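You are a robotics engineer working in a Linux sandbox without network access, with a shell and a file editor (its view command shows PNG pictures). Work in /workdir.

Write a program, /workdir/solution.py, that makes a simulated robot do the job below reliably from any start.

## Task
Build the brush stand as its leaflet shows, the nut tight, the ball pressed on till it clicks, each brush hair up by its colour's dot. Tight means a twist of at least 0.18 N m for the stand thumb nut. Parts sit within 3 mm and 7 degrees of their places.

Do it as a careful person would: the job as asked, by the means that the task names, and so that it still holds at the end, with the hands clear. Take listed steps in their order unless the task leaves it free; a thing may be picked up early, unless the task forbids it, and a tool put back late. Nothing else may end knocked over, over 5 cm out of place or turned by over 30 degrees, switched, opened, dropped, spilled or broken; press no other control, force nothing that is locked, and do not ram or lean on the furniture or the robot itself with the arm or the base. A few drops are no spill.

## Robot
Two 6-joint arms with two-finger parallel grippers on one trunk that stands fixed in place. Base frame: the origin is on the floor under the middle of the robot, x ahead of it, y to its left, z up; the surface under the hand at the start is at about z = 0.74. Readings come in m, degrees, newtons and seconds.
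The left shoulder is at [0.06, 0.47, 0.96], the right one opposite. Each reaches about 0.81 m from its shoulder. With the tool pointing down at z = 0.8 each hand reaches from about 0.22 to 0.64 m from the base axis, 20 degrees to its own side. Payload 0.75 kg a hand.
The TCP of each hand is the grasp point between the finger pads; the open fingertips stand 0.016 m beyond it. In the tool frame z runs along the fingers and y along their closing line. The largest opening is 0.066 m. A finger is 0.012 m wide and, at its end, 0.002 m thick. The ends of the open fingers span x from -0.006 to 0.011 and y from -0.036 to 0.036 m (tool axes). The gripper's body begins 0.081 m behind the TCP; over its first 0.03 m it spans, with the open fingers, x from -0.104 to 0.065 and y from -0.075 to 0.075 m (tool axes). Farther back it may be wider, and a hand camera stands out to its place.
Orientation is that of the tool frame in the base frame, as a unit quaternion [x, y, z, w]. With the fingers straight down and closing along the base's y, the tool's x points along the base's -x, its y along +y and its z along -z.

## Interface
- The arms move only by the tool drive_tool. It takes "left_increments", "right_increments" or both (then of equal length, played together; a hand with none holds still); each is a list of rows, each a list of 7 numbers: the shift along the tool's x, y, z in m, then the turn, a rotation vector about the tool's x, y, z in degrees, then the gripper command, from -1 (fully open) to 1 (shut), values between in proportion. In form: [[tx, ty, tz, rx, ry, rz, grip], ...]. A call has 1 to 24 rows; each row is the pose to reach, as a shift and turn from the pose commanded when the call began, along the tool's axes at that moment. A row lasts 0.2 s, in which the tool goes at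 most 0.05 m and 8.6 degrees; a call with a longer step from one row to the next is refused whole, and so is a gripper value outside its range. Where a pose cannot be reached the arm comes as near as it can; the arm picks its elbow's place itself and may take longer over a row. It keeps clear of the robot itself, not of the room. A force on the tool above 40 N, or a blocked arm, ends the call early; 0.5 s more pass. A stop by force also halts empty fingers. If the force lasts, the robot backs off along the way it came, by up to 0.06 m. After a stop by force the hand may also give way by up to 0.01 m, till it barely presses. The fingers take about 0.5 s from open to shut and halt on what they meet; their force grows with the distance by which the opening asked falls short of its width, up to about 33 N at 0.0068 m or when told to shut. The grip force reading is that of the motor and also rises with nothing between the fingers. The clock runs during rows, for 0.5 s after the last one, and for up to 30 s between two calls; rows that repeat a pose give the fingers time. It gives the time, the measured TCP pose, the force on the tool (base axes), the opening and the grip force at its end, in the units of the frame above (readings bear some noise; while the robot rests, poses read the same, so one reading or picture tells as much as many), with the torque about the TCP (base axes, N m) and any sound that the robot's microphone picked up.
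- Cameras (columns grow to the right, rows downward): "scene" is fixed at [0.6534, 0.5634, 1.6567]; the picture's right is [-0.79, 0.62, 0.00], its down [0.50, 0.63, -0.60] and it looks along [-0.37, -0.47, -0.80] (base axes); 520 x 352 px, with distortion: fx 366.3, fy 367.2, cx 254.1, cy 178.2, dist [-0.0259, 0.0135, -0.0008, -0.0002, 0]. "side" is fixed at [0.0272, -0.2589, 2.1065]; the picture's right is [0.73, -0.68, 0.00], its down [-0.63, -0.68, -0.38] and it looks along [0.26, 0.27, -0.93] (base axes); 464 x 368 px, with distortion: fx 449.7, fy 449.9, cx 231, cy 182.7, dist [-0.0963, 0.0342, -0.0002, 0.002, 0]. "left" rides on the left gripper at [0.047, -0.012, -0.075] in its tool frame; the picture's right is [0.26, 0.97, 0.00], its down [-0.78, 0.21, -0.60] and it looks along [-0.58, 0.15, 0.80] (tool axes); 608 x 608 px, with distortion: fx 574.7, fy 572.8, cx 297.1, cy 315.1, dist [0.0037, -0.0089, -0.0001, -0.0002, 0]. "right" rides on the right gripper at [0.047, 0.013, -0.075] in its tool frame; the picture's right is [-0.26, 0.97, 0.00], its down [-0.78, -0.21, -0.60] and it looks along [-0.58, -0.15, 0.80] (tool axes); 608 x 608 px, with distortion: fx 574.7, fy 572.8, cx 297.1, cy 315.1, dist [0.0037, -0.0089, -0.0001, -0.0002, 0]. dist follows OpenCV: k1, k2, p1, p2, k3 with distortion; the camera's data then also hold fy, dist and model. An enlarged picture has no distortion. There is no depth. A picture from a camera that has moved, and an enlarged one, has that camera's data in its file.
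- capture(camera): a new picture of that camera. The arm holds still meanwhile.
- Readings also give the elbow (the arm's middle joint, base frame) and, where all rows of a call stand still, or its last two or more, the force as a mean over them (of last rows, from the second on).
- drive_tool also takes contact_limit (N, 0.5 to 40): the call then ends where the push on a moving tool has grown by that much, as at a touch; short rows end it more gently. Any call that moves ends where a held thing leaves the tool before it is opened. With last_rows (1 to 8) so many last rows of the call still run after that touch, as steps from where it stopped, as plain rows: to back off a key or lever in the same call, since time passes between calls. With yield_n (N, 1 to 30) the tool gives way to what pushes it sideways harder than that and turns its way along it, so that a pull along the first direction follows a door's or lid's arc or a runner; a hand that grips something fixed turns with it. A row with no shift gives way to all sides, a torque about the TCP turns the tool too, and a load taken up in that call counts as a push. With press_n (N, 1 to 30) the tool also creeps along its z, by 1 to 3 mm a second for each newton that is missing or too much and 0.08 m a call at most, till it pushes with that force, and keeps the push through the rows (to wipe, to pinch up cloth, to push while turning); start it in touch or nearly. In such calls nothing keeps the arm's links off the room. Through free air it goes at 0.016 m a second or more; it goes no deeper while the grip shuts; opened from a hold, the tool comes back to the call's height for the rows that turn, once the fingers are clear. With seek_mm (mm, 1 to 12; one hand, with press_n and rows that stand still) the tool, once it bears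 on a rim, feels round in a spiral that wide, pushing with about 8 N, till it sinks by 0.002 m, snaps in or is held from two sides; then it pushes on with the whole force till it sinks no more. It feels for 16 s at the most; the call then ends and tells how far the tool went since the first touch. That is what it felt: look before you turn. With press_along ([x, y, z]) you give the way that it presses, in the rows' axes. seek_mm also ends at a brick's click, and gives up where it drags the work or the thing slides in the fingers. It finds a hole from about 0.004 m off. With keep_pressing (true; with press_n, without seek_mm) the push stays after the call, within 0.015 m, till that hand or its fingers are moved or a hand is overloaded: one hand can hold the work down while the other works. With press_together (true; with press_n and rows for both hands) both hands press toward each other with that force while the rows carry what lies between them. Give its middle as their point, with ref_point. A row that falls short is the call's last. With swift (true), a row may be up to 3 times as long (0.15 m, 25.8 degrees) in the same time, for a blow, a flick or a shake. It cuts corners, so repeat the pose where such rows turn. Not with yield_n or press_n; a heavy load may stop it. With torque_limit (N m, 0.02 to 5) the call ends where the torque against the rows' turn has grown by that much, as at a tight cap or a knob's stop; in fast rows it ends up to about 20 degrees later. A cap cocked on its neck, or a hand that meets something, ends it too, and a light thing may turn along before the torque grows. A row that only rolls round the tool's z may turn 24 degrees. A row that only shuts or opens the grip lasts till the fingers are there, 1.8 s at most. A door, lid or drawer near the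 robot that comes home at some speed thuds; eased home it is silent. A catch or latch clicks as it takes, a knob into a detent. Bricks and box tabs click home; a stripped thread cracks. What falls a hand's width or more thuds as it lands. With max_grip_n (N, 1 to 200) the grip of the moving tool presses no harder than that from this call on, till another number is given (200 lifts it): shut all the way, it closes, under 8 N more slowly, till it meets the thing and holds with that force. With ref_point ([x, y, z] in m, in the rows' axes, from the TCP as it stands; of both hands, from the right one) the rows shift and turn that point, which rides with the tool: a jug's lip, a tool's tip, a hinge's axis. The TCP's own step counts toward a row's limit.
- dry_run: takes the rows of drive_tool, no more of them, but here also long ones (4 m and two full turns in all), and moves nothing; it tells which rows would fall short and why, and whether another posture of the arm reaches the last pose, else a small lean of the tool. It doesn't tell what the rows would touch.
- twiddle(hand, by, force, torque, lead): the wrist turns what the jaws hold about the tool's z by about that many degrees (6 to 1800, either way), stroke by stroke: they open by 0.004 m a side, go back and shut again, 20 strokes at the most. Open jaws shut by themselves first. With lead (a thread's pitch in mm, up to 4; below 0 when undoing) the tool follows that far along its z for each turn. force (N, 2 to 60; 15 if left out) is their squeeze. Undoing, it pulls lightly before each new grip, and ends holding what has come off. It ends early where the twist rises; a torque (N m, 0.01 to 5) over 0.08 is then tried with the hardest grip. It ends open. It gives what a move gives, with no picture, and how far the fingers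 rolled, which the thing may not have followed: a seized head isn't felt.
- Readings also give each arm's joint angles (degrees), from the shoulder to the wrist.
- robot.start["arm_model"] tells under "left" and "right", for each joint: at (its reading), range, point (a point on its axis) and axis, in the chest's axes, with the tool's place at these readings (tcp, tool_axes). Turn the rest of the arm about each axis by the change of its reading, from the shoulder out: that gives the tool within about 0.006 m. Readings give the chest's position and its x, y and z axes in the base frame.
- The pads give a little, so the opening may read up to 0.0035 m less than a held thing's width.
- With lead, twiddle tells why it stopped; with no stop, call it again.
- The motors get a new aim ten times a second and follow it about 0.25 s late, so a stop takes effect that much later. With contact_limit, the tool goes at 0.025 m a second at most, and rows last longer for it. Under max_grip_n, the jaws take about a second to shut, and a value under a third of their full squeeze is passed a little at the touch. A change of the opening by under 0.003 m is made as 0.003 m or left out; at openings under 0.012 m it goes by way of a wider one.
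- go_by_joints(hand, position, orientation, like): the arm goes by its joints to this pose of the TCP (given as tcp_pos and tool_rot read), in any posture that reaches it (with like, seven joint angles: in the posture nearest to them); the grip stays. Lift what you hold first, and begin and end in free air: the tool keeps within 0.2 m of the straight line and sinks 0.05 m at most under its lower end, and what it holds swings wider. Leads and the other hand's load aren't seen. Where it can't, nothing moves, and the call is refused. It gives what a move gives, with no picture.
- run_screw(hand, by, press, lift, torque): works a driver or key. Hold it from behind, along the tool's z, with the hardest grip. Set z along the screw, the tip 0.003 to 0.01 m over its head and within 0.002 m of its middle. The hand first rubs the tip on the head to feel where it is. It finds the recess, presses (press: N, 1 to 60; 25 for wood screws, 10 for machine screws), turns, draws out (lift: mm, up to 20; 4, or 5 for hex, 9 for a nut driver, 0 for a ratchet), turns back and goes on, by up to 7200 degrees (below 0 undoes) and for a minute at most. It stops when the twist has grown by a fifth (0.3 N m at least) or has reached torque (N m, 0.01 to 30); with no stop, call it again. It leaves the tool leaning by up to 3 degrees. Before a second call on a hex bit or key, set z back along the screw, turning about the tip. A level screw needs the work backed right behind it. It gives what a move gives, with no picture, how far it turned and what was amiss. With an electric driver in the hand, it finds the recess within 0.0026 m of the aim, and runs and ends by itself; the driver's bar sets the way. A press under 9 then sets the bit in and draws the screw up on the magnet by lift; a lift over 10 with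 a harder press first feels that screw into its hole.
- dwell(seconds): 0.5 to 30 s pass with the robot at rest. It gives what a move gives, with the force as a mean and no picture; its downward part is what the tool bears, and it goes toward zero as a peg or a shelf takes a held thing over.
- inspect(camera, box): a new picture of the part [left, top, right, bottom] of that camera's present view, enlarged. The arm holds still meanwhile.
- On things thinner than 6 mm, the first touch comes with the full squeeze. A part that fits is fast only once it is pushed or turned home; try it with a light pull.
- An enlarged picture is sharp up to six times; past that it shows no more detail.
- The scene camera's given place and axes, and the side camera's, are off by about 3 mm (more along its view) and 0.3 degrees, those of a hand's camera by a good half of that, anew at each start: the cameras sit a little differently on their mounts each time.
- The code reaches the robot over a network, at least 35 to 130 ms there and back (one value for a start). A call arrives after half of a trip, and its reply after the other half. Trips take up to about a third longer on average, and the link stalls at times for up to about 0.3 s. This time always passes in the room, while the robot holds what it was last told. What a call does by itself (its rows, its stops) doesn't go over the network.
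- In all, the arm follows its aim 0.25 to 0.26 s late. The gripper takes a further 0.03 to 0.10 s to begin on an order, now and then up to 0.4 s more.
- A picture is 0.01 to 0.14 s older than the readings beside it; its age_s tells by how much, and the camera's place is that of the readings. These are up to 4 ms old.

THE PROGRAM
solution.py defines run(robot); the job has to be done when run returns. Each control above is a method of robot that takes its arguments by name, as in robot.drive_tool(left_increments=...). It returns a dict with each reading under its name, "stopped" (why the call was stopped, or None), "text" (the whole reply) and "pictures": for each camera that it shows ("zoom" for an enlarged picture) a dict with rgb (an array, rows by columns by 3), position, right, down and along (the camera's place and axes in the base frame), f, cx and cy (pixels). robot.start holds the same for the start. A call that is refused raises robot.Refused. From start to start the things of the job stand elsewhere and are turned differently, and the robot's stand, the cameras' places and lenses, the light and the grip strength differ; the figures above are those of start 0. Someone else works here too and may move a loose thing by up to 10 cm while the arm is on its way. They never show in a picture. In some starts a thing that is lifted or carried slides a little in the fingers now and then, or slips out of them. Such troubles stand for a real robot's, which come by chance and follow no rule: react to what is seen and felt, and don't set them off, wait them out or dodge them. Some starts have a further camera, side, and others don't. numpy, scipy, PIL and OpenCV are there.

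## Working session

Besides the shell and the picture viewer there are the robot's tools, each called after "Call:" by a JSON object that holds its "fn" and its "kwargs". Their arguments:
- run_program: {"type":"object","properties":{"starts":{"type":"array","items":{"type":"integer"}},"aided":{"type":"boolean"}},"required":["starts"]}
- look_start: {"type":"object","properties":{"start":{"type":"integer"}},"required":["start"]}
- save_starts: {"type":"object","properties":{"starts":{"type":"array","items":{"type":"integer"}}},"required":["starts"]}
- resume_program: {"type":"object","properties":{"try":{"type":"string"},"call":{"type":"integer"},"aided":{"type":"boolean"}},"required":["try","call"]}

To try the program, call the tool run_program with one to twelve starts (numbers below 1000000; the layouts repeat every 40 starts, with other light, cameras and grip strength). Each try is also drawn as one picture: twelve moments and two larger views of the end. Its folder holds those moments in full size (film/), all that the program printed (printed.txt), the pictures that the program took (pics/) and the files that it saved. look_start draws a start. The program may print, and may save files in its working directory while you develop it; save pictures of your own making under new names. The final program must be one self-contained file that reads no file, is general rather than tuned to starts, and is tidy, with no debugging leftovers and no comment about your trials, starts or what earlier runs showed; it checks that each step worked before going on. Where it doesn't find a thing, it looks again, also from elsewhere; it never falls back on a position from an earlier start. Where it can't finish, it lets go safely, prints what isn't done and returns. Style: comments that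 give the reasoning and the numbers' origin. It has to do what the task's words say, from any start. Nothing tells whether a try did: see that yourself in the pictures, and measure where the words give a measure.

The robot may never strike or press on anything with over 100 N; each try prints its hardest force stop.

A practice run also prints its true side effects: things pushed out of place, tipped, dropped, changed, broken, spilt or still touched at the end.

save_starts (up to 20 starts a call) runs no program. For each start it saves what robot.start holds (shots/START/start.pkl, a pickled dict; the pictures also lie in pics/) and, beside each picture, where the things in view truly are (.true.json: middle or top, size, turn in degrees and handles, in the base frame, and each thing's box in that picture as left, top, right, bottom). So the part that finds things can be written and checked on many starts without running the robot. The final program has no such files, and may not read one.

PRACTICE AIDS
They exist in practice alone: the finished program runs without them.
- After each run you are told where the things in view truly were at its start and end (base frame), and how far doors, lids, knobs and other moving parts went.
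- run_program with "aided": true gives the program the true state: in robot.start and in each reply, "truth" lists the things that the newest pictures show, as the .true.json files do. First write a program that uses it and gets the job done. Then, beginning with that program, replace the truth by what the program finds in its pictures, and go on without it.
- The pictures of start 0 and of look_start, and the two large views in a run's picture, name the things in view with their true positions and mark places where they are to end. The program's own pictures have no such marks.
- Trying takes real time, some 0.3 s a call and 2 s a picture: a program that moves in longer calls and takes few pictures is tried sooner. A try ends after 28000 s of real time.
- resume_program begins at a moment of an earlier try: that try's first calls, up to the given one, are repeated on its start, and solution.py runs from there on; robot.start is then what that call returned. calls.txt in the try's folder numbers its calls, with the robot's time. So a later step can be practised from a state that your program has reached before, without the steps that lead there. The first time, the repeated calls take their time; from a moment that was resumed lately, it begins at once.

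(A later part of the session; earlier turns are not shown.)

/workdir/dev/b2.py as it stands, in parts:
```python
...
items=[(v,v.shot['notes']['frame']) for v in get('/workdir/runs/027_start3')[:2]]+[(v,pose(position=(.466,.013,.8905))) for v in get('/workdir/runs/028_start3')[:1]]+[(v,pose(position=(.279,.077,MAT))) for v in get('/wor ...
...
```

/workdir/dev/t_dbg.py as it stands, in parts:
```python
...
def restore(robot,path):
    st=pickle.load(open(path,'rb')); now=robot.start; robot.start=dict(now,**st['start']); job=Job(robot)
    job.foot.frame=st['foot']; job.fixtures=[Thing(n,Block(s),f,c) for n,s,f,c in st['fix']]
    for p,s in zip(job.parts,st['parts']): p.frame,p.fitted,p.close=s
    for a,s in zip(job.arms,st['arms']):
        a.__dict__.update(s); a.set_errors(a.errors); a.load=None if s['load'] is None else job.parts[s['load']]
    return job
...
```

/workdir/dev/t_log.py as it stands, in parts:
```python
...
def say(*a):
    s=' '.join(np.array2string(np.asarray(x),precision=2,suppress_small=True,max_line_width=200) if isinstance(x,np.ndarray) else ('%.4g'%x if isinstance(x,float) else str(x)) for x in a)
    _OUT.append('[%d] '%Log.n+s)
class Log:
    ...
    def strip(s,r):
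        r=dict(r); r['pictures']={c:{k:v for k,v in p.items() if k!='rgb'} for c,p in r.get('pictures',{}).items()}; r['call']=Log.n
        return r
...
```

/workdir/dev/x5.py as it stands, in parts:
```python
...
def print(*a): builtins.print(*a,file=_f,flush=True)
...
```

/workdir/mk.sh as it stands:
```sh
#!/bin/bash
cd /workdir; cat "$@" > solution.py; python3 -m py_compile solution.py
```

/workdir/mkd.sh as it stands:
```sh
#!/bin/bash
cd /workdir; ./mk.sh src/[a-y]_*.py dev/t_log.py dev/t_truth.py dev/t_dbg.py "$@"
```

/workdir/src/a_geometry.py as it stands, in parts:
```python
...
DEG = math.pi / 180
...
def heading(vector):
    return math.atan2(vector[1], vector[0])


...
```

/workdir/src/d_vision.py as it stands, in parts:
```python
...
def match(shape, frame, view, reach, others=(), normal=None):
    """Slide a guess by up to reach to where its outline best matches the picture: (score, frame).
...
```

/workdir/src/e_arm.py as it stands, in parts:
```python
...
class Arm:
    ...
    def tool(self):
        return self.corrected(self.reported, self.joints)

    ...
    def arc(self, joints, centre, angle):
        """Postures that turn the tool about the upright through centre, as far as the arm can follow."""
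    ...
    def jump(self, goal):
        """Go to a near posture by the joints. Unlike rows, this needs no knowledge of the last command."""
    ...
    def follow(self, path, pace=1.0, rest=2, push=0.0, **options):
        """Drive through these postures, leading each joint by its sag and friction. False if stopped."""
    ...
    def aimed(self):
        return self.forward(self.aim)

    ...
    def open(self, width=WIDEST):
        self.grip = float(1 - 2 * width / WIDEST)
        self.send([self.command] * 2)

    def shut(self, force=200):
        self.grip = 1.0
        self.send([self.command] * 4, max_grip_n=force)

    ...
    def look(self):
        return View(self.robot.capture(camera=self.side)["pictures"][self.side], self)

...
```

```bash
cd /workdir && cat src/i_job.py dev/t_log.py dev/t_truth.py dev/t_dbg.py; for f in t5 t6 t7 t8 t9; do echo "#### $f"; cat dev/$f.py; done
```

```text
class Job:
    def __init__(self, robot):
        self.robot = robot
        self.foot = Thing("foot", foot_shape(), close=True)
        self.stack, self.brushes = stack_parts(), brush_parts()
        self.parts = self.stack + self.brushes
        self.fixtures = [Thing("all", Block((1.0, 1.6, 0.2)), pose(position=(0.65, 0, TABLE + 0.105)))]
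        self.arms = left, right = [Arm(robot, side, self.obstacles) for side in ("left", "right")]
        left.other, right.other = right, left
        self.sightings = []

    def obstacles(self):
        loads = [arm.load for arm in self.arms]
        return [thing for thing in (self.foot, *self.fixtures, *self.parts)
                if thing.frame is not None and thing not in loads]

    def stand(self):
        return [self.foot] + [part for part in self.stack if part.fitted]

    def screens(self, but):
        """The parts that may hide something, other than these."""
        return [thing for thing in (self.foot, *self.parts) if thing.frame is not None and thing not in but]

    def sight_foot(self, arm):
        view = arm.look()
        if found := find_foot(self.foot.shape, view):
            self.sightings.append(Sighting(view, *found))
        return view

    def survey(self):
        views = []
        for arm in self.arms:
            arm.park()
        for arm, ys in zip(self.arms, ((0.5, 0.3, 0.1), (-0.4, -0.22, -0.04))):
            for k, y in enumerate(ys):
                for x in (0.28, 0.55)[::(-1) ** k]:
                    target = np.array([x, y, MAT])
                    poses = (arm.looking(target, 0.42, heading(target - arm.shoulder), tilt * DEG)
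                             for tilt in range(-15, 50, 10))
                    arm.travel(next(joints for joints in map(arm.reach, poses) if joints is not None))
                    views.append(self.sight_foot(arm))
            self.foot.frame, _ = calibrate(self.arms, self.sightings)
            self.circle_foot(arm)
            arm.park()
        self.foot.frame, misfits = calibrate(self.arms, self.sightings)
        say('misfits', misfits.round(1))
        for arm in self.arms:
            arm.mount_doubt = 1.5 * MM
        for view in views:
            view.relocate()
        return views

    def circle_foot(self, arm, count=8):
        """Look at the foot from postures as unlike each other as can be had."""
        chance, things, options = np.random.default_rng(len(self.sightings)), arm.surroundings(), []
        target = apply(self.foot.frame, 40 * MM * Z)
        for distance, azimuth, tilt, roll in chance.uniform((0.22, -50, 0, -60), (0.42, 50, 50, 60), (600, 4)):
            azimuth = heading(target - arm.shoulder) + azimuth * DEG
            joints = arm.reach(arm.looking(target, distance, azimuth, tilt * DEG, roll * DEG, row=-0.1))
            if joints is not None and gap(arm.balls(joints), things) > 20 * MM:
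                options.append((distance, joints))
        options = np.array([joints for _, joints in sorted(options, key=lambda option: option[0])[:60]])
        weights, chosen = (3, 3, 2, 1, 1, 1), [arm.joints]
        for _ in range(count):
            chosen.append(options[cdist(options * weights, np.multiply(chosen, weights)).min(1).argmax()])
        for joints in sorted(chosen[1:], key=lambda joints: joints[3]):
            arm.travel(joints)
            self.sight_foot(arm)

    def measure(self, part, views, reach):
        others = self.screens([part])
        guess = match(part.shape, part.frame, views[-1], reach, others, normal=Z)[1]
        fit = Fit(part.shape, guess, views, [3 * MM, 3 * MM, 1 * MM, 2 * DEG, 2 * DEG, 8 * DEG], others, reach=8)
        say('  measure', part.name, fit.support, fit.count, difference(fit.frame, part.frame) * 1e3)
        show(views[-1], part.shape, fit.frame, 'measure %.2f' % fit.support, others)
        return fit

    def pick(self, part, start, rise):
        arm = start.arm
        part.frame = start.frame
        arm.open(start.opening + 10 * MM)
        arm.travel(start.behind)
        views = [arm.look()]
        part.frame = self.measure(part, views, 8 * MM).frame
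        arm.open(start.opening)
        arm.slide(behind(part.frame @ start.hold, 14 * MM), 7 * MM)
        views.append(arm.look())
        part.frame = self.measure(part, views, 2 * MM).frame
        say('  miss at 14', difference(arm.tool, behind(part.frame @ start.hold, 14 * MM)) * 1e3)
        arm.move_to(part.frame @ start.hold)
        say('  miss at grip', difference(arm.tool, part.frame @ start.hold) * 1e3)
        arm.shut()
        say('  shut', arm.opening, arm.reply[arm.side + '_finger_force'], difference(arm.tool, part.frame @ start.hold) * 1e3)
        arm.load, arm.in_hand = part, inverse(arm.tool) @ part.frame
        arm.move_by(rise * Z, 7 * MM)
        self.watch(arm)

    def watch(self, arm):
        """Measure how the load sits in the hand."""
        part = arm.load
        view = arm.look()
        others = self.screens([part])
        fit = Fit(part.shape, arm.tool @ arm.in_hand, [view], [1 * MM, 0.5 * MM, 1 * MM, 1 * DEG, 3 * DEG, 2 * DEG], others,
                  axes=arm.tool[:3, :3], reach=10)
        say('  in hand', fit.support, fit.count, difference(inverse(arm.tool) @ fit.frame, arm.in_hand) * 1e3, arm.opening)
        show(view, part.shape, fit.frame, 'hand %.2f' % fit.support, others)
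        part.frame = fit.frame
        arm.in_hand = inverse(arm.tool) @ fit.frame
        return view

    def stand_shift(self, view):
        stand = self.stand()
        fit = Fit(Group(stand), self.foot.frame, [view], [0.5 * MM] * 3 + [1e-4] * 3, self.screens(stand), reach=8)
        say('    stand', fit.support, fit.count, difference(fit.frame, self.foot.frame)[:3] * 1e3)
        show(view, Group(stand), fit.frame, 'stand', self.screens(stand))
        return (fit.frame - self.foot.frame)[:3, 3] * (fit.hits > 60)

    def bring(self, part, clear_height, rise=30 * MM):
        # Fingertips that reach below a part stop it short of its seat.
        goal = shifted(self.foot.frame @ part.seat, max(0, 1.2 * MM - part.floor) * Z)
        lift = MAT + clear_height + 3 * MM - goal[2, 3]
        start, end = plan_move(self.arms, part, goal, rise, lift + 15 * MM)
        arm = start.arm
        say(part.name, arm.side, round(between(start.hold[:3, 2], -Z) / DEG), (start.joints / DEG).round(), (end.joints / DEG).round())
        arm.other.park()
        self.pick(part, start, rise)
        # Turn the goal to suit the grip at this end.
        goal = goal @ end.hold @ inverse(start.hold)
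        arm.travel(end.above)
        goal = shifted(goal, self.stand_shift(self.watch(arm)))
        arm.home_in(shifted(goal, lift * Z))
        return arm, end, goal

    def lower(self, arm, goal):
        free = difference(arm.tool, arm.aimed)[2]
        wiggles = 0
        for _ in range(40):
            left = (arm.tool @ arm.in_hand)[2, 3] - goal[2, 3]
            lag = difference(arm.tool, arm.aimed)[2] - free
            say('  lower', difference(arm.tool @ arm.in_hand, goal) * 1e3, 'lag', lag * 1e3, arm.force, wiggles)
            if left < 1.2 * MM and lag > 1.5 * MM or left < -1 * MM:
                return
            if lag > 3 * MM:
                wiggles += 1
                if wiggles > 6:
                    raise Trouble("stuck")
                arm.wiggle(min(wiggles, 3) * 0.8 * MM)
            else:
                wiggles = 0
                arm.move_by(-min(8 * MM, left + 3 * MM - lag) * Z, 4 * MM, rest=0)

    def let_go(self, arm, end):
        part = arm.load
        part.frame = arm.tool @ arm.in_hand
        arm.open(end.opening)
        arm.load = None
        arm.slide(behind(arm.aimed, BACK_OFF), 8 * MM)

    def thread(self, part):
        arm, end, goal = self.bring(part, ROD_TOP)
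        self.lower(arm, goal)
        self.let_go(arm, end)
        part.frame = goal
        self.measure(part, [arm.look()], 2 * MM)
        part.fitted = part.close = True


import time, pickle
_OUT=[]
def say(*a):
    s=' '.join(np.array2string(np.asarray(x),precision=2,suppress_small=True,max_line_width=200) if isinstance(x,np.ndarray) else ('%.4g'%x if isinstance(x,float) else str(x)) for x in a)
    _OUT.append('[%d] '%Log.n+s)
class Log:
    n=0
    def __init__(s, robot):
        s.r=robot; s.log=[]; s.start=robot.start; s.Refused=robot.Refused
        s.log.append(('start',{},s.strip(robot.start)))
    def strip(s,r):
        r=dict(r); r['pictures']={c:{k:v for k,v in p.items() if k!='rgb'} for c,p in r.get('pictures',{}).items()}; r['call']=Log.n
        return r
    def __getattr__(s,n):
        def f(**k):
            Log.n+=1
            t=time.time(); r=getattr(s.r,n)(**k); rr=s.strip(r); rr['real']=time.time()-t; s.log.append((n,k,rr))
            if r.get('stopped'): say('STOPPED',n,r['stopped'])
            return r
        return f
    def note(s,**k): s.log.append(('note',k,{}))
    def save(s):
        pickle.dump(s.log,open('log.pkl','wb')); open('out.txt','w').write('\n'.join(_OUT)+'\n')
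def truth(robot,name):
    return [t for t in robot.start['truth'] if name in t['name']][0]
def run(robot):
    robot=Log(robot)
    try: main(robot)
    finally: robot.save()
def true_frame(part, t, off):
    """rough frame from a truth entry"""
    R=about_z(t['yaw']*DEG)
    if t['tilt']>60 and 'sleeve' in part.name: R=about_y(math.pi/2)
    return pose(R,np.array(t['centre'])+off)@pose(position=-part.shape.middle)
def true_fixtures(foot):
    def blk(n,s,p,close=False): return Thing(n,Block(s),foot@pose(position=p),close)
    return [Thing('table',Block((1,1.6,.1)),pose(position=(.7,0,TABLE-.05)),True),blk('mat',(.32,.8,.024),(-.035,0,-.012),True),
      blk('rest',(.032,.007,.008),(-.14,.045,.004)),blk('rack',(.03,.21,.035),(0,-.256,.0175)),blk('rack',(.03,.21,.035),(-.088,-.256,.0175)),
      Thing('leaflet',Block((.02,.5,.4)),foot@pose(about_y(35*DEG),(.17,0,-.012))@pose(position=(.01,0,.2)))]
_N=[0]
def show(v,shape,fr,text='',others=()):
    im=v.rgb.copy()
    for c in cv2.findContours(v.free,1,1)[0]: cv2.polylines(im,[c],True,(0,160,255),1)
    if shape is not None:
        P,px,n=v.outline(shape,fr,others)
        if len(px):
            o,c=edge_offsets(v,px,n,2)
            for u,oo,cc in zip(px,o,c): cv2.circle(im,(int(u[0]*16),int(u[1]*16)),28,(0,255,0) if cc>0 and abs(oo)<1 else (255,0,255),-1,cv2.LINE_AA,4)
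    text='%d %s'%(Log.n,text)
    cv2.putText(im,text,(8,30),0,1,(0,0,0),5);cv2.putText(im,text,(8,30),0,1,(255,255,0),2)
    _N[0]+=1; cv2.imwrite('dbg_%03d.jpg'%_N[0],cv2.resize(im,(608,608))[...,::-1])
def checkpoint(job,name):
    st=dict(n=Log.n,foot=job.foot.frame,fix=[(t.name,t.shape.half*2,t.frame,t.close) for t in job.fixtures],parts=[(p.frame,p.fitted,p.close) for p in job.parts],
        arms=[dict({k:getattr(a,k) for k in('errors','mount','mount_doubt','balance','grip','in_hand','command','aim','trend','command_known')},load=a.load and job.parts.index(a.load)) for a in job.arms],
        start={k:v for k,v in job.robot.start.items() if k in('chest position','arm_model','pictures')})
    pickle.dump(st,open('ck_%s.pkl'%name.replace(' ','_'),'wb')); say('CHECKPOINT',name)
def restore(robot,path):
    st=pickle.load(open(path,'rb')); now=robot.start; robot.start=dict(now,**st['start']); job=Job(robot)
    job.foot.frame=st['foot']; job.fixtures=[Thing(n,Block(s),f,c) for n,s,f,c in st['fix']]
    for p,s in zip(job.parts,st['parts']): p.frame,p.fitted,p.close=s
    for a,s in zip(job.arms,st['arms']):
        a.__dict__.update(s); a.set_errors(a.errors); a.load=None if s['load'] is None else job.parts[s['load']]
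    return job
def by_truth(job):
    robot=job.robot; views=job.survey()
    off=job.foot.frame[:3,3]-truth(robot,'foot')['centre']; off[2]=0; say('off',off)
    job.fixtures=true_fixtures(job.foot.frame)
    T={t['name']:t for l in robot.log for t in l[2].get('truth') or ()}
    for p in job.parts:
        t=[t for k,t in T.items() if p.name.replace(' brush','-handled') in k]
        if t: p.frame=true_frame(p,t[0],off)
        else: say('no truth',p.name)
    return views
#### t5
def main(robot):
    job=restore(robot,'/workdir/runs/015_start3/ck_survey.pkl'); arm=job.arms[0]
    p=apply(job.foot.frame,.18*Z); az=heading(p-arm.shoulder); aim=pose(tool_axes(az,26*DEG),p); R=about_z(az); T=R[:,1]
    arm.travel(arm.reach(shifted(aim,.02*Z)))
    def err(g): return difference(arm.tool,g)[:3]@R*1e3
    def series(name,f,shifts):
        E=[]
        for s in shifts:
            g=shifted(aim,s); f(g); E.append(err(g))
        E=np.array(E); say(name,'mean',E.mean(0),'std',E.std(0)); say(E.T)
    def a(g): arm.slide(shifted(g,.012*Z+.003*T),rest=0); arm.slide(g)
    def b(g): arm.slide(shifted(g,.012*Z+.003*T),rest=0); arm.slide(g,1.5*MM)
    def c(g): arm.slide(shifted(g,.012*Z+.003*T),rest=0); arm.slide(g,15*MM)
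    def d(g): r=pose(about_z(3*DEG)); arm.slide(shifted(g,.012*Z+.003*T)@r,rest=0); arm.slide(g@r,rest=0); arm.slide(g,20*MM)
    def e(g): arm.slide(shifted(g,.03*Z+.003*T),rest=0); arm.slide(g,3*MM)
    def f(g): arm.slide(shifted(g,.012*Z+.003*T),rest=0); arm.slide(g,rest=0)
    def h(g): arm.send([arm.command]*3)
    def i(g): arm.slide(g,2*MM)
    S=[k*.2*MM*(T+R[:,0]) for k in range(10)]
    series('roll',d,S); series('long',e,S); series('norest',f,S); series('still',h,S[-1:]*4); series('steps',i,[S[-1]-k*2*MM*Z for k in range(1,9)])
#### t6
def main(robot):
    job=restore(robot,'/workdir/runs/023_start3/ck_tight.pkl')
    guide,_,nut,ball=job.stack[4:]; arm,o=job.arms; top=apply(job.foot.frame,.145*Z); c=job.foot.frame[:3,3]
    def peek(t): show(o.look_closely(top,.035),None,None,t)
    def st(t): say(t,(arm.tool[:3,3]-c)*1e3,'lag %.1f %.2f'%tuple(difference(arm.tool,arm.aimed)[[2,5]]*(1e3,1/DEG)),arm.force,arm.moment,'%.2f'%float(arm.moment@arm.tool[:3,2]),arm.opening,{k:v for k,v in arm.reply.items() if not any(w in k for w in('left','right','chest','text','time','truth','pict','call','real','stopped'))},[l for l in arm.reply['text'].split('\n') if not l.startswith(('left','right','chest','time'))])
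    def go(a): arm.follow(arm.arc(arm.aim,c,a*DEG),rest=2); st('turn %d'%a)
    def meas():
        arm.look(); say([(t['name'][-8:],t['centre'][2],t['yaw']) for t in robot.log[-1][2]['truth'] if any(k in t['name'] for k in ('nut','foot','disc','washer','ball'))])
    arm.load=None; nut.frame=job.foot.frame@nut.seat; nut.fitted=nut.close=True
    arm.open(.04); arm.slide(behind(arm.aimed,.045))
    g=job.foot.frame@guide.seat@holding(guide,heading(c-arm.shoulder),45*DEG)
    arm.travel(arm.reach(behind(g,.045))); arm.slide(behind(g,.012)); arm.move_to(g); arm.shut(); st('shut'); meas()
    for k in range(3): go(2); meas()
    peek('hub'); arm.open(.04); arm.slide(behind(arm.aimed,.045)); meas()
    ball.frame=pose(position=(.279-.0007,.076+.003,MAT)); ball.slants=np.array([20*DEG])
    for da,tilt in((30,45),(-30,45),(0,0)):
        arm.travel(arm.reach(arm.looking(ball.middle,.16,heading(ball.middle-arm.shoulder)+da*DEG,tilt*DEG))); robot.note(name='ball'); show(arm.look_closely(ball.middle,.018),ball.shape,ball.frame,'ball')
    o.park=lambda:0
    arm,end,goal=job.bring(ball,ROD_TOP); checkpoint(job,'ballhover'); peek('hover')
    for k in range(14):
        arm.move_by(-(2 if k<4 else 3)*MM*Z,rest=0); st('down')
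        if k%3==1: peek('down'); meas()
#### t7
def main(robot):
    job=restore(robot,'/workdir/runs/023_start3/ck_tight.pkl')
    nut=job.stack[6]; arm,o=job.arms; top=apply(job.foot.frame,.135*Z); goal=job.foot.frame@nut.seat
    def peek(t): show(o.look_closely(top,.03),None,None,t)
    def st(t):
        here=arm.tool@arm.in_hand
        say(t,difference(here,goal)[:3]*1e3,'az %.1f'%(heading(arm.tool[:3,1])/DEG),'lag %.1f %.2f'%tuple(difference(arm.tool,arm.aimed)[[2,5]]*(1e3,1/DEG)),arm.force,arm.moment,'%.2f'%float(arm.moment@arm.tool[:3,2]),arm.opening,[l for l in arm.reply['text'].split('\n') if 'ound' in l])
    def go(a,p=0):
        c=(arm.aimed@arm.in_hand)[:3,3]; arm.follow(arm.arc(arm.aim,c,a*DEG),rest=0)
        if p: st('turn %d'%a)
    def meas():
        nut.frame=shifted(goal,(arm.tool@arm.in_hand-goal)[2,3]*Z); f=job.measure(nut,[arm.look()],2*MM); h=difference(f.frame,goal)[2]; _OUT.pop()
        say('nut',h*1e3,[(t['name'][-8:],t['centre'][2],t['yaw']) for t in robot.log[-1][2]['truth'] if any(k in t['name'] for k in ('nut',))]); return h
    for j in range(1):
        arm.shut(); st('shut'); meas()
        for k in range(10): go(-6,1); meas()
        arm.open(.036); go(60); meas()
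        arm.shut(); arm.shut(); arm.shut(); st('shut'); say(arm.reply['left_finger_force'])
        for k in range(8):
            arm.send([arm.command+np.eye(6)[5]*2*DEG]); st('roll')
        meas()
#### t8
def main(robot):
    job=restore(robot,'/workdir/runs/026_start3/ck_ballhover.pkl')
    ball=job.stack[7]; arm,o=job.arms; top=apply(job.foot.frame,.145*Z); c=job.foot.frame[:3,3]
    def peek(t): show(o.look_closely(top,.035),None,None,t)
    def st(t): say(t,(arm.tool[:3,3]-c)*1e3,'lag %.1f'%(difference(arm.tool,arm.aimed)[2]*1e3),arm.force,arm.opening,{k:v for k,v in arm.reply.items() if not any(w in k for w in('left','right','chest','text','time','truth','pict','call','real','stopped'))},[l for l in arm.reply['text'].split('\n') if not l.startswith(('left','right','chest','time'))],[(t['centre'],t['tilt']) for t in arm.reply['truth'] if 'ball' in t['name']])
    axis=(arm.tool@arm.in_hand)[:3,3]
    for k in range(3):
        arm.move_by(-3*MM*Z,rest=0); st('down')
    arm.open(.038); st('open'); arm.load=None; arm.move_by(.03*Z); st('up'); peek('free')
    arm.shut()
    g=pose(arm.aimed[:3,:3],(axis[0],axis[1],.913))@pose(position=-np.array([7.5*MM,0,FINGER_TIP]))
    arm.slide(shifted(g,.006*Z)); arm.move_to(g); st('touch'); peek('touch')
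    for F in range(4,40,3):
        arm.follow([arm.aim],push=F); st('push %d'%F)
        if not arm.command_known: break
    peek('pushed')
#### t9
def main(robot):
    job=Job(robot)
    def overlook(arm,target):
        poses = (arm.looking(target, 0.42, heading(target - arm.shoulder), tilt * DEG) for tilt in range(-15, 50, 10))
        arm.travel(next(joints for joints in map(arm.reach, poses) if joints is not None))
        return job.sight_foot(arm)
    for arm in job.arms: arm.park()
    for y,x in itertools.product((0,.25,-.2),(.5,.3)):
        overlook(job.arms[0],np.array([x,y,MAT]))
        if job.sightings: break
    for arm,ys in zip(job.arms,((0.02,.18,.34),(-.08,-.22,-.36))):
        job.foot.frame,_=calibrate(job.arms,job.sightings)
        job.circle_foot(arm)
        job.foot.frame,_=calibrate(job.arms,job.sightings)
        for k,y in enumerate(ys):
            for x in (-.15,.08)[::(-1)**k]:
                overlook(arm,job.foot.frame[:3,3]+(x,y,0))
        arm.park()
    job.foot.frame,m=calibrate(job.arms,job.sightings)
    say(len(m),m.round(1)); 
    pickle.dump(({a.side:a.errors for a in job.arms},job.foot.frame),open('cal.pkl','wb'))
```

```bash
cd /workdir && cat dev/all.py dev/off.py dev/d1.py dev/p1.py; head -c 1500 s2.txt
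```

```text
import off,glob
off.load(*sorted(f[9:] for f in glob.glob('/workdir/src/[c-z]_*.py')))
from off import *
def calibrated(d):
    V,arms,log=views_of(d); e,foot=pickle.load(open(d+'/cal.pkl','rb'))
    for k in arms: arms[k].set_errors(e[k]); arms[k].mount_doubt=2*MM
    for v in V: v.relocate()
    return V,arms,log,foot
"""offline helpers: load(*src files) into this namespace; shots(run)"""
import sys,pickle,glob,os,json,time
def load(*names):
    for n in names: exec(compile(open('/workdir/'+n).read(),n,'exec'),globals())
load('src/a_geometry.py','src/b_kinematics.py')
np.set_printoptions(precision=4,suppress=True,linewidth=190)
def shots(d):
    log=pickle.load(open(d+'/log.pkl','rb'))
    files=sorted((f for f in glob.glob(d+'/pics/*.png') if not os.path.basename(f).startswith('000_')),key=lambda f:int(os.path.basename(f).split('_')[0]))
    out=[];last=log[0][2];i=0;notes={}
    for n,k,r in log:
        if n=='note': notes=dict(notes,**k)
        elif n in('capture','inspect'):
            pic=dict(list(r['pictures'].values())[0]); pic['file']=files[i] if i<len(files) else None; i+=1
            out.append(dict(pic=pic,cam=k['camera'],read=last,truth=r.get('truth'),notes=notes,zoom=n=='inspect',call=r.get('call')))
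        elif 'time_s' in r: last=r
    return out,log
def rgb(s): return cv2.imread(s['pic']['file'])[...,::-1].copy()
def sheet(ims,cols,out='/tmp/m1.png',size=None):
    if size: ims=[cv2.resize(i,(size,size*i.shape[0]//i.shape[1]),interpolation=cv2.INTER_AREA) for i in ims]
    ims=list(ims)+[0*ims[0]]*(-len(ims)%cols)
    cv2.imwrite(out,np.vstack([np.hstack(ims[i:i+cols]) for i in range(0,len(ims),cols)])[...,::-1])
class Fake:
    def __init__(s,log): s.start=log[0][2]
    def note(s,**k): pass
def say(*a): print(*a)
def views_of(d):
    S,log=shots(d); arms={k:Arm(Fake(log),k,lambda:[]) for k in('left','right')}; V=[]
    for s in S:
        if s['cam'] not in arms or not s['pic']['file']: continue
        A=arms[s['cam']]; A.read(s['read']); v=View(dict(s['pic'],rgb=rgb(s)),A); v.shot=s; V.append(v)
    return V,arms,log
def draw(v,items,text='',others=()):
    im=v.rgb.copy()
    for c in cv2.findContours(v.free,1,1)[0]: cv2.polylines(im,[c],True,(0,160,255),1)
    for shape,fr in items:
        P,px,n=v.outline(shape,fr,others)
        if len(px)==0: continue
        o,c=edge_offsets(v,px,n,2)
        for u,oo,cc in zip(px,o,c): cv2.circle(im,(int(u[0]*16),int(u[1]*16)),20,(0,255,0) if cc>0 and abs(oo)<1 else (255,0,255),-1,cv2.LINE_AA,4)
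    cv2.putText(im,text,(8,26),0,.8,(0,0,0),4);cv2.putText(im,text,(8,26),0,.8,(255,255,0),2)
    return im
from all import *
import off
C=[]
off.cand=lambda s,p,f: C.append((s,p,f))
for d in sys.argv[1:]:
    V,arms,log,foot=calibrated(d); V=[v for v in V if not v.shot['zoom']][:34]
    T={t['name']:t for l in log[:80] for t in l[2].get('truth') or ()}; o=foot[:3,3]-T['brush stand foot']['centre']; o[2]=0
    t0=time.time(); g=foot@pose(position=(-.03,0,0))
    for v in V: v.balance(g)
    board=find_board(V,g); leaf=find_leaflet(V,board); t1=time.time()
    e=inverse(foot)@leaf.frame@pose(position=(-.1485,0,.01))
    others=[Thing('foot',foot_shape(),foot,paint='white'),leaf,*board_fixtures(board)]
    P=stack_parts()+brush_parts(); C.clear()
    for G in ([P[0],P[2],P[4]],P[8:],[P[1],P[3],P[5],P[6],P[7]]):
        find_parts(G,V,apply(board,(.04,0,0))+grid((.49,1.1),CELL),rack_holes(board),others+[p for p in P if p.frame is not None])
    F={p:p.frame for p in P if p.frame is not None}
    print(d,'board',(difference(board,g)*1e3)[[0,1,5]].round(1),'leaf',e[:2,3].round(3),round(heading(e[:,0])/DEG),'%.1fs %.1fs'%(t1-t0,time.time()-t1))
    for p in P:
        t=[t for k,t in T.items() if p.name.replace(' brush','-handled') in k]
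        if p not in F: print('  MISSING',p.name,[round(float(c[0]),2) for c in C if c[1] is p]); continue
        m=apply(F[p],p.shape.middle); s=[c[0] for c in C if c[2] is F[p]][0]; s2=max([c[0] for c in C if c[1] is p and norm(apply(c[2],p.shape.middle)-m)>.015],default=0)
        if t and s>.65 and s>s2+.25 and norm(m-o-t[0]['centre'])<.006 and abs(math.sin(between(F[p][:3,2],Z))-math.sin(t[0]['tilt']*DEG))<.06 and p.name!='ball': continue
        print('  %s %.2f/%.2f %s %d/%s'%(p.name[:5],s,s2,((m-o-(t[0]['centre'] if t else 0))*1e3).round().astype(int).tolist(),between(F[p][:3,2],Z)/DEG,t and t[0]['tilt']))
from all import *
import off; off.load('dev/t_truth.py'); from off import *
def world(n):
    st=pickle.load(open(f'/workdir/shots/{n}/start.pkl','rb')); T={}
    for f in glob.glob(f'/workdir/shots/{n}/pics/*.true.json'):
        j=json.load(open(f)); j=j if isinstance(j,list) else j.get('things',j)
        for t in j: T[t['name']]=t
    t=T['brush stand foot']; foot=Thing('foot',foot_shape(),pose(about_z((t['yaw']+90)*DEG),(*t['centre'][:2],MAT)),True)
    P=stack_parts()+brush_parts()
    for p in P:
        t=[t for k,t in T.items() if p.name.replace(' brush','-handled') in k]
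        if t: p.frame=true_frame(p,t[0],0)
    board=foot.frame@pose(position=(-.03,0,0))
    for c,h in zip('yellow white red purple blue orange black green'.split(),rack_holes(board)): P[8+COLOURS.index(c)].frame=pose(position=h)
    fx=furniture()+board_fixtures(board)+true_fixtures(foot.frame)[-1:]
    class R: start=st
    arms=[Arm(R,s,lambda:[foot,*fx,*[p for p in P if p.frame is not None]]) for s in('left','right')]
    arms[0].other,arms[1].other=arms[::-1]
    return arms,foot,P
if __name__=='__main__':
  for n in sys.argv[1:]:
    arms,foot,P=world(n); out=[]; t0=time.time()
    for p in P[:8]: p.frame=foot.frame@p.seat
    todo=sorted(P[8:],key=lambda b:-norm((foot.frame@b.seat)[:3,3]-arms[1].shoulder))
    while todo:
        for b in todo:
            r=best_move(stances(arms,b,[b.frame],b.slants,.05),stances(arms,b,[foot.frame@b.seat],b.slants,.075))
            if r: break
        else: out.append('STUCK '+' '.join(b.name[:3] for b in todo)); break
        todo.remove(b); b.frame=foot.frame@b.seat; out.append('%s:%s%d/%.0f/%.0f'%(b.name[:3],r[0].arm.side[0],r[0].slant,max(s.strain for s in r),max(s.crowding for s in r)))
    print(n,'%.2f'%norm((foot.frame[:3,3]-arms[1].shoulder)[:2]),'%.0fs'%(time.time()-t0),*out,flush=True)
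## brush stand foot
 0	 brush stand foot [0.472, 0.039, 0.825] [0.152, 0.152, 0.146] -89.0 0 [0.752, 0.898]
 1	 brush stand foot [0.467, -0.047, 0.825] [0.152, 0.152, 0.146] -90.0 0 [0.752, 0.898]
 2	 brush stand foot [0.471, 0.104, 0.825] [0.152, 0.152, 0.146] -90.0 0 [0.752, 0.898]
 3	 brush stand foot [0.465, 0.01, 0.825] [0.152, 0.152, 0.146] -90.0 0 [0.752, 0.898]
 4	 brush stand foot [0.465, -0.04, 0.825] [0.152, 0.152, 0.146] -90.0 0 [0.752, 0.898]
 5	 brush stand foot [0.516, 0.065, 0.825] [0.152, 0.152, 0.146] -89.0 0 [0.752, 0.898]
 6	 brush stand foot [0.522, 0.105, 0.825] [0.152, 0.152, 0.146] -92.0 0 [0.752, 0.898]
 7	 brush stand foot [0.518, -0.007, 0.825] [0.152, 0.152, 0.146] -90.0 0 [0.752, 0.898]
 8	 brush stand foot [0.46, 0.153, 0.825] [0.152, 0.152, 0.146] -91.0 0 [0.752, 0.898]
 9	 brush stand foot [0.466, 0.047, 0.825] [0.152, 0.152, 0.146] -91.0 0 [0.752, 0.898]
 10	 brush stand foot [0.515, 0.004, 0.825] [0.152, 0.152, 0.146] -90.0 0 [0.752, 0.898]
 11	 brush stand foot [0.47, 0.0, 0.825] [0.152, 0.152, 0.146] -88.0 0 [0.752, 0.898]
 12	 brush stand foot [0.465, 0.06, 0.825] [0.152, 0.152, 0.146] -90.0 0 [0.752, 0.898]
 13	 brush stand foot [0.513, 0.041, 0.825] [0.152, 0.152, 0.146] -90.0 0 [0.752, 0.898]
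 14	 brush stand foot [0.565, 0.054, 0.825] [0.152, 0.152, 0.146] -89.0 0 [0.752, 0.898]
 15	 brush stand foot [0.505, 0.102, 0.825] [0.152, 0.152, 0.146] -90.0 0 [0.752, 0.898]
 16	 brush stand foot [0.468, 0.097, 0.825] [0.152, 0.152, 0.146] -91.
```

View /workdir/start0/pics/000_scene.png

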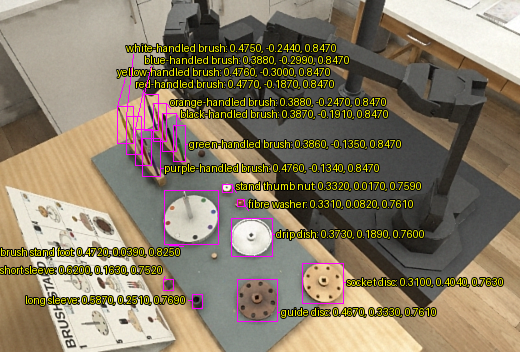

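```bash
cd /workdir && cat dev/b2.py; python - <<'E'
import re,collections
cur=None;D=collections.defaultdict(list)
for l in open('s2.txt'):
    if l.startswith('##'): cur=l.strip(); continue
    m=re.match(r'\s*(\d+)\s+(.*?) \[(.*?)\] \[(.*?)\] (\S+) (\S+)',l)
    if m: D[cur].append((int(m[1]),m[6]))
for k,v in D.items(): print(k,len(v),[x for x in v if x[1] not in('0','1')])
E
ls runs | tail -12; cat runs/029_start42/printed.txt | head -20; ls runs/029_start42
```

```text
from all import *
from scipy.optimize import minimize
st=pickle.load(open('/workdir/runs/026_start3/ck_ballhover.pkl','rb'))
def get(d):
    S,log=shots(d); log[0][2].update(st['start']); arms={k:Arm(Fake(log),k,lambda:[]) for k in('left','right')}; V=[]
    for a,s in zip(arms.values(),st['arms']): a.mount=s['mount']; a.set_errors(s['errors']); a.mount_doubt=1*MM
    for s in S:
        if s['zoom']: A=arms[s['cam']]; A.read(s['read']); v=View(dict(s['pic'],rgb=rgb(s)),A); v.shot=s; V.append(v)
    return V
B=ball_shape()
items=[(v,v.shot['notes']['frame']) for v in get('/workdir/runs/027_start3')[:2]]+[(v,pose(position=(.466,.013,.8905))) for v in get('/workdir/runs/028_start3')[:1]]+[(v,pose(position=(.279,.077,MAT))) for v in get('/workdir/runs/026_start3')[1:4:2]]
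def mk(p): return Turned([(0,9),(3.2,9),(3.2,1.5),(4.5,0),(p[0],0),(p[1],p[2]),(12,p[3]),(p[4],p[5]),(p[6],p[7]),(0,22)],[circle(0*Z,p[0]*MM,30),circle(0*Z,p[8]*MM,20),circle(p[10]*MM*Z,p[9]*MM,20)],smooth=True)
p=np.array([7,10.5,4,10,10.5,16,6,20.5,4.5,3.2,1.5])
F=[match(B,f,v,6*MM)[1] for v,f in items]
for it in range(4):
    B=mk(p); fits=[Fit(B,f,[v],[3*MM]*3+[2*DEG]*3,reach=10) for (v,_),f in zip(items,F)]; F=[f.frame for f in fits]; print(p.round(2),[round(f.support,2) for f in fits])
    def cost(q):
        B=mk(q); c=0
        for (v,_),f in zip(items,F):
            _,px,n=v.outline(B,f); o,w=edge_offsets(v,px,n,8); c-=(w/(1+(o/2)**2)).mean()
        return c
    for k in range(len(p)): p=min((p+np.eye(len(p))[k]*d for d in(0,-.1,.1,-.25,.25,-.5,.5)),key=cost)
sheet([draw(v,[(B,f)]) for (v,_),f in zip(items,F)],5,size=330)
## brush stand foot 40 []
## drip dish 40 []
## socket disc 40 [(13, '13'), (14, '13'), (38, '12')]
## guide disc 40 []
## long sleeve 40 [(2, '90'), (3, '90'), (7, '90'), (10, '90'), (19, '90'), (21, '90'), (28, '90'), (31, '90'), (32, '90'), (35, '90'), (38, '90')]
## short sleeve 40 [(0, '90'), (4, '90'), (9, '90'), (11, '90'), (15, '90'), (19, '90'), (31, '35')]
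## washer 40 []
## nut 40 []
023_start3
024_start3
025_start3
026_start3
027_start3
028_start3
029_start42
029_start47
029_start50
029_start54
029_start66
029_start71
cal.pkl
calls.txt
film
film.png
log.pkl
out.txt
pics
printed.txt
solution.py
```

```bash
cd /workdir && sed -n '/^def main/,$p' runs/023_start3/solution.py; tail -22 runs/023_start3/out.txt | cut -c1-170; echo; cut -c1-150 runs/025_start3/out.txt | head -40; grep -m1 -A12 "" runs/026_start3/out.txt | cut -c1-220 | head -9
```

```text
def main(robot):
    job=restore(robot,'/workdir/runs/022_start3/ck_seated.pkl')
    nut=job.stack[6]; arm,o=job.arms; top=apply(job.foot.frame,.135*Z); goal=job.foot.frame@nut.seat
    def peek(t): show(o.look_closely(top,.03),None,None,t)
    def st(t):
        here=arm.tool@arm.in_hand
        say(t,difference(here,goal)[:3]*1e3,'az %.1f'%(heading(arm.tool[:3,1])/DEG),'lag %.1f %.2f'%tuple(difference(arm.tool,arm.aimed)[[2,5]]*(1e3,1/DEG)),arm.force,arm.moment,'%.2f'%float(arm.moment@arm.tool[:3,2]),arm.opening,[l for l in arm.reply['text'].split('\n') if 'ound' in l])
    def go(a,p=0):
        c=(arm.aimed@arm.in_hand)[:3,3]; arm.follow(arm.arc(arm.aim,c,a*DEG),rest=0)
        if p: st('turn %d'%a)
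    def meas():
        nut.frame=shifted(goal,(arm.tool@arm.in_hand-goal)[2,3]*Z); f=job.measure(nut,[arm.look()],2*MM); h=difference(f.frame,goal)[2]; _OUT.pop()
        say('nut',h*1e3,[(t['name'][-8:],t['centre'][2],t['yaw']) for t in robot.log[-1][2]['truth'] if any(k in t['name'] for k in ('nut','foot','disc','washer'))]); return h
    for j in range(5):
        arm.shut(); st('shut')
        for k in range(4): go(-15,1)
        meas(); arm.open(.036); go(60); meas()
    peek('end'); checkpoint(job,'tight')
[19] shut [-0.19 -0.17  0.61] az 55.1 lag 1.7 0.06 [-10.   12.5   0.1] [-0.32 -0.11 -0.04] -0.03 0.0249 []
[20] turn -15 [-0.09  0.01  0.52] az 40.8 lag 1.6 0.74 [ 7.4 -6.8 -2.6] [-0.15 -0.26  0.15] -0.10 0.0244 []
[21] turn -15 [-0.06  0.01  0.63] az 26.2 lag 1.7 1.20 [-11.   10.9  -0.1] [-0.04 -0.21  0.17] -0.10 0.0244 []
[22] turn -15 [-0.39  2.72  0.49] az 12.2 lag 1.6 2.13 [-16.7  16.8   0.6] [ 0.03 -0.35  0.42] -0.28 0.0246 []
[23] turn -15 [0.33 6.24 0.55] az -3.1 lag 1.7 1.87 [-20.5  19.5   1.7] [ 0.1  -0.36  0.33] -0.20 0.024 []
[24] nut -0.3859 [('and foot', 0.825, -91.0), ('ket disc', 0.807, -94.0), ('ide disc', 0.861, -95.0), ('e washer', 0.871, -150.0), ('humb nut', 0.88, -173.0)]
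[27] nut -1.011 [('and foot', 0.825, -91.0), ('ket disc', 0.807, -94.0), ('ide disc', 0.861, -95.0), ('e washer', 0.871, -150.0), ('humb nut', 0.88, -173.0)]
[28] shut [ 0.6  -0.38  0.83] az 55.1 lag 1.9 0.09 [-11.1  13.   -0.3] [-0.31 -0.06 -0.05] -0.03 0.0249 []
[29] turn -15 [-0.11  0.28  0.83] az 40.7 lag 1.9 0.61 [ 15.2 -16.   -0.9] [0.37 0.03 0.16] -0.08 0.0244 []
[30] turn -15 [0.02 0.51 0.44] az 25.9 lag 1.5 0.82 [-10.9  10.1   1. ] [-0.05 -0.33  0.19] -0.08 0.0244 []
[31] turn -15 [-0.5   2.48  0.87] az 11.9 lag 2.0 1.84 [-15.9  14.4   1.8] [ 0.06 -0.34  0.43] -0.29 0.0244 []
[32] turn -15 [0.68 5.95 1.04] az -3.3 lag 2.2 1.69 [-19.4  19.    1.3] [ 0.1  -0.36  0.33] -0.20 0.024 []
[33] nut -0.4997 [('and foot', 0.825, -91.0), ('ket disc', 0.807, -94.0), ('ide disc', 0.861, -95.0), ('e washer', 0.871, -151.0), ('humb nut', 0.88, -174.0)]
[36] nut -0.6063 [('and foot', 0.825, -91.0), ('ket disc', 0.807, -94.0), ('ide disc', 0.861, -95.0), ('e washer', 0.871, -151.0), ('humb nut', 0.88, -174.0)]
[37] shut [-0.38  0.11  0.81] az 55.2 lag 1.9 0.16 [-0.9  2.5  2. ] [ 0.07  0.29 -0.02] -0.02 0.0249 []
[38] turn -15 [-0.01 -0.01  0.53] az 41.0 lag 1.6 0.97 [ 4.  -4.9 -2.7] [-0.12 -0.33  0.12] -0.05 0.0246 []
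[39] turn -15 [ 0.28 -0.05  0.34] az 26.1 lag 1.4 1.04 [-13.1  12.2  -0.2] [-0.05 -0.32  0.23] -0.12 0.0244 []
[40] turn -15 [ 0.36 -0.21  0.55] az 12.0 lag 1.6 2.00 [-11.4  10.9  -0.7] [-0.05 -0.32  0.42] -0.29 0.0246 []
[41] turn -15 [0.37 0.3  0.38] az -3.8 lag 1.5 1.11 [-14.2  12.1  -0.3] [-0.04 -0.33  0.25] -0.12 0.0246 []
[42] nut -0.3665 [('and foot', 0.825, -91.0), ('ket disc', 0.807, -94.0), ('ide disc', 0.861, -95.0), ('e washer', 0.871, -151.0), ('humb nut', 0.88, -174.0)]
[45] nut -0.5647 [('and foot', 0.825, -91.0), ('ket disc', 0.807, -94.0), ('ide disc', 0.861, -95.0), ('e washer', 0.871, -151.0), ('humb nut', 0.88, -174.0)]
[46] CHECKPOINT tight

[1] shut [-0.25  0.21  0.51] az 55.0 lag 1.6 -0.05 [-8.7 11.5 -1.2] [-0.35 -0.05 -0.06] -0.03 0.0246 []
[2] nut -0.611 [('humb nut', 0.88, -174.0)]
[3] turn -6 [-0.34  0.11  0.48] az 50.5 lag 1.6 1.50 [ 11.8 -15.3  -0.6] [0.19 0.01 0.24] -0.18 0.0249 []
[4] nut -0.2234 [('humb nut', 0.88, -174.0)]
[5] turn -6 [-0.63  0.48  0.42] az 43.8 lag 1.5 0.73 [  9.5 -11.6  -0.9] [0.36 0.02 0.07] 0.01 0.0249 []
[6] nut -0.3513 [('humb nut', 0.88, -174.0)]
[7] turn -6 [-0.38  0.74  0.44] az 38.2 lag 1.5 1.12 [-11.8  11.5  -0.3] [ 0.   -0.34  0.16] -0.06 0.0244 []
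[8] nut -0.4306 [('humb nut', 0.88, -174.0)]
[9] turn -6 [ 0.26 -0.05  0.15] az 32.6 lag 1.2 1.60 [-11.7  13.3   0.5] [-0.06 -0.33  0.31] -0.20 0.0244 []
[10] nut -0.7305 [('humb nut', 0.88, -175.0)]
[11] turn -6 [-0.19  0.57  0.24] az 26.4 lag 1.3 1.37 [-8.2  8.9 -0.3] [ 0.01 -0.22  0.21] -0.13 0.0244 []
[12] nut -0.4936 [('humb nut', 0.88, -175.0)]
[13] turn -6 [0.05 0.67 0.33] az 20.3 lag 1.4 1.21 [-12.   13.8   0.3] [-0.04 -0.38  0.22] -0.09 0.0244 []
[14] nut -0.3819 [('humb nut', 0.88, -175.0)]
[15] turn -6 [-0.42  1.48  0.28] az 14.7 lag 1.4 1.69 [-14.6  15.7   0.8] [ 0.03 -0.38  0.35] -0.20 0.0244 []
[16] nut -0.7187 [('humb nut', 0.88, -175.0)]
[17] turn -6 [-0.46  2.76  0.05] az 8.4 lag 1.2 1.38 [-15.4  15.3   1.2] [ 0.03 -0.47  0.29] -0.11 0.0244 []
[18] nut -0.5857 [('humb nut', 0.88, -175.0)]
[19] turn -6 [0.24 4.29 0.12] az 2.2 lag 1.2 1.16 [-17.7  18.6   1.1] [ 0.04 -0.36  0.21] -0.08 0.0242 []
[20] nut -0.3011 [('humb nut', 0.88, -175.0)]
[21] turn -6 [0.69 5.51 0.32] az -3.3 lag 1.4 1.66 [-18.8  18.7   0.2] [ 0.07 -0.32  0.3 ] -0.18 0.024 []
[22] nut -0.5364 [('humb nut', 0.88, -175.0)]
[25] nut -0.6176 [('humb nut', 0.88, -175.0)]
[28] shut [-0.07 -0.16 -0.36] az 55.1 lag 0.7 0.06 [-0.6  2.3  3. ] [0.25 0.23 0.08] -0.05 0.0246 []
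[28] 32.9
[29] roll [-0.06 -0.12 -0.27] az 55.0 lag 0.8 -0.03 [-1.2  0.6  3.3] [0.25 0.25 0.23] -0.20 0.0246 []
[30] roll [ 0.17 -0.24 -0.39] az 53.5 lag 0.7 -1.52 [ 0.4 -2.4  4.8] [0.2  0.28 0.29] -0.27 0.0249 []
[31] roll [ 0.3  -0.17 -0.5 ] az 51.8 lag 0.6 -3.27 [ 4.1 -6.7  6.9] [0.16 0.28 0.33] -0.32 0.0249 []
[32] roll [ 0.68 -0.19 -0.4 ] az 49.4 lag 0.7 -5.64 [ 6.  -6.5  4.9] [0.16 0.3  0.21] -0.21 0.0249 []
[33] roll [ 0.34  0.21 -0.43] az 47.5 lag 0.7 -7.51 [-1.   0.   1.7] [-0.08  0.4   0.18] -0.27 0.0249 []
[34] roll [ 0.89  0.01 -0.33] az 45.5 lag 0.8 -9.50 [ 5.3 -6.9  5.2] [0.13 0.27 0.19] -0.20 0.0251 []
[35] roll [ 0.52  0.47 -0.41] az 43.4 lag 0.7 -11.65 [-8.3 10.6  1. ] [-0.56  0.04  0.12] -0.27 0.0251 []
[36] roll [ 0.97  0.23 -0.3 ] az 42.0 lag 0.8 -13.05 [ 3.5 -3.7  3.9] [0.03 0.39 0.15] -0.21 0.0251 []
[37] nut -0.5391 [('humb nut', 0.88, -177.0)]
[9] shut [ -2.9    4.4  127.11] lag 0.7 -0.32 [-7.6  6.9  3.3] [0.36 0.13 0.  ] 0.10 0.0235 {} []
[10] [('and foot', 0.825, -91.0), ('ket disc', 0.807, -94.0), ('ide disc', 0.861, -95.0), ('e washer', 0.871, -151.0), ('humb nut', 0.88, -174.0), ('all knob', 0.763, 66.0)]
[11] turn 2 [ -2.84   4.01 126.74] lag 0.3 -0.79 [-7.8  9.6  3. ] [-0.24 -0.12 -0.09] 0.01 0.0235 {} []
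[12] [('and foot', 0.825, -91.0), ('ket disc', 0.807, -94.0), ('ide disc', 0.861, -94.0), ('e washer', 0.871, -151.0), ('humb nut', 0.88, -174.0), ('all knob', 0.763, 66.0)]
[13] turn 2 [ -2.87   3.64 126.7 ] lag 0.3 -0.79 [-5.6  6.2  1.6] [-0.06 -0.36 -0.13] 0.24 0.0238 {} []
[14] [('and foot', 0.825, -91.0), ('ket disc', 0.807, -94.0), ('ide disc', 0.861, -94.0), ('e washer', 0.871, -151.0), ('humb nut', 0.88, -174.0), ('all knob', 0.763, 66.0)]
[15] turn 2 [ -3.02   3.5  126.89] lag 0.5 -0.68 [-4.5  8.9  2.6] [-0.19 -0.06 -0.18] 0.06 0.0238 {} []
[16] [('and foot', 0.825, -91.0), ('ket disc', 0.807, -94.0), ('ide disc', 0.861, -94.0), ('e washer', 0.871, -151.0), ('humb nut', 0.88, -174.0), ('all knob', 0.763, 66.0)]
[20] [('and foot', 0.825, -91.0), ('ket disc', 0.807, -94.0), ('ide disc', 0.861, -94.0), ('e washer', 0.871, -151.0), ('humb nut', 0.88, -174.0), ('all knob', 0.763, 66.0)]
```

```bash
cd /workdir && cat > dev/t10.py <<'E'
def main(robot):
    job=restore(robot,'/workdir/runs/023_start3/ck_tight.pkl')
    nut=job.stack[6]; arm,o=job.arms
    home=arm.aim.copy(); c=(arm.aimed@arm.in_hand)[:3,3]
    for force,lims in ((0,(.03,.06,.1)),(10,(.06,.1,.15,.2)),(200,(.1,.15,.2,.25,.3,.35,.4,.5))):
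        for lim in lims:
            if force: arm.shut(force)
            a0=heading(arm.tool[:3,1])
            ok=arm.follow(arm.arc(arm.aim,c,-30*DEG),pace=.4,rest=0,torque_limit=lim)
            say(force,lim,ok,'turned %.1f'%((heading(arm.tool[:3,1])-a0)/DEG),arm.force,arm.moment,[l for l in arm.reply['text'].split('\n') if not l.startswith(('left','right','chest','time'))][1:])
            arm.open(.036)
            if not ok: arm.jump(arm.joints)
            arm.follow([home])
        arm.look(); say([(t['name'][-8:],t['yaw']) for t in robot.log[-1][2]['truth'] if 'nut' in t['name']])
E
./mkd.sh dev/t10.py
```

```text
(no output)
```

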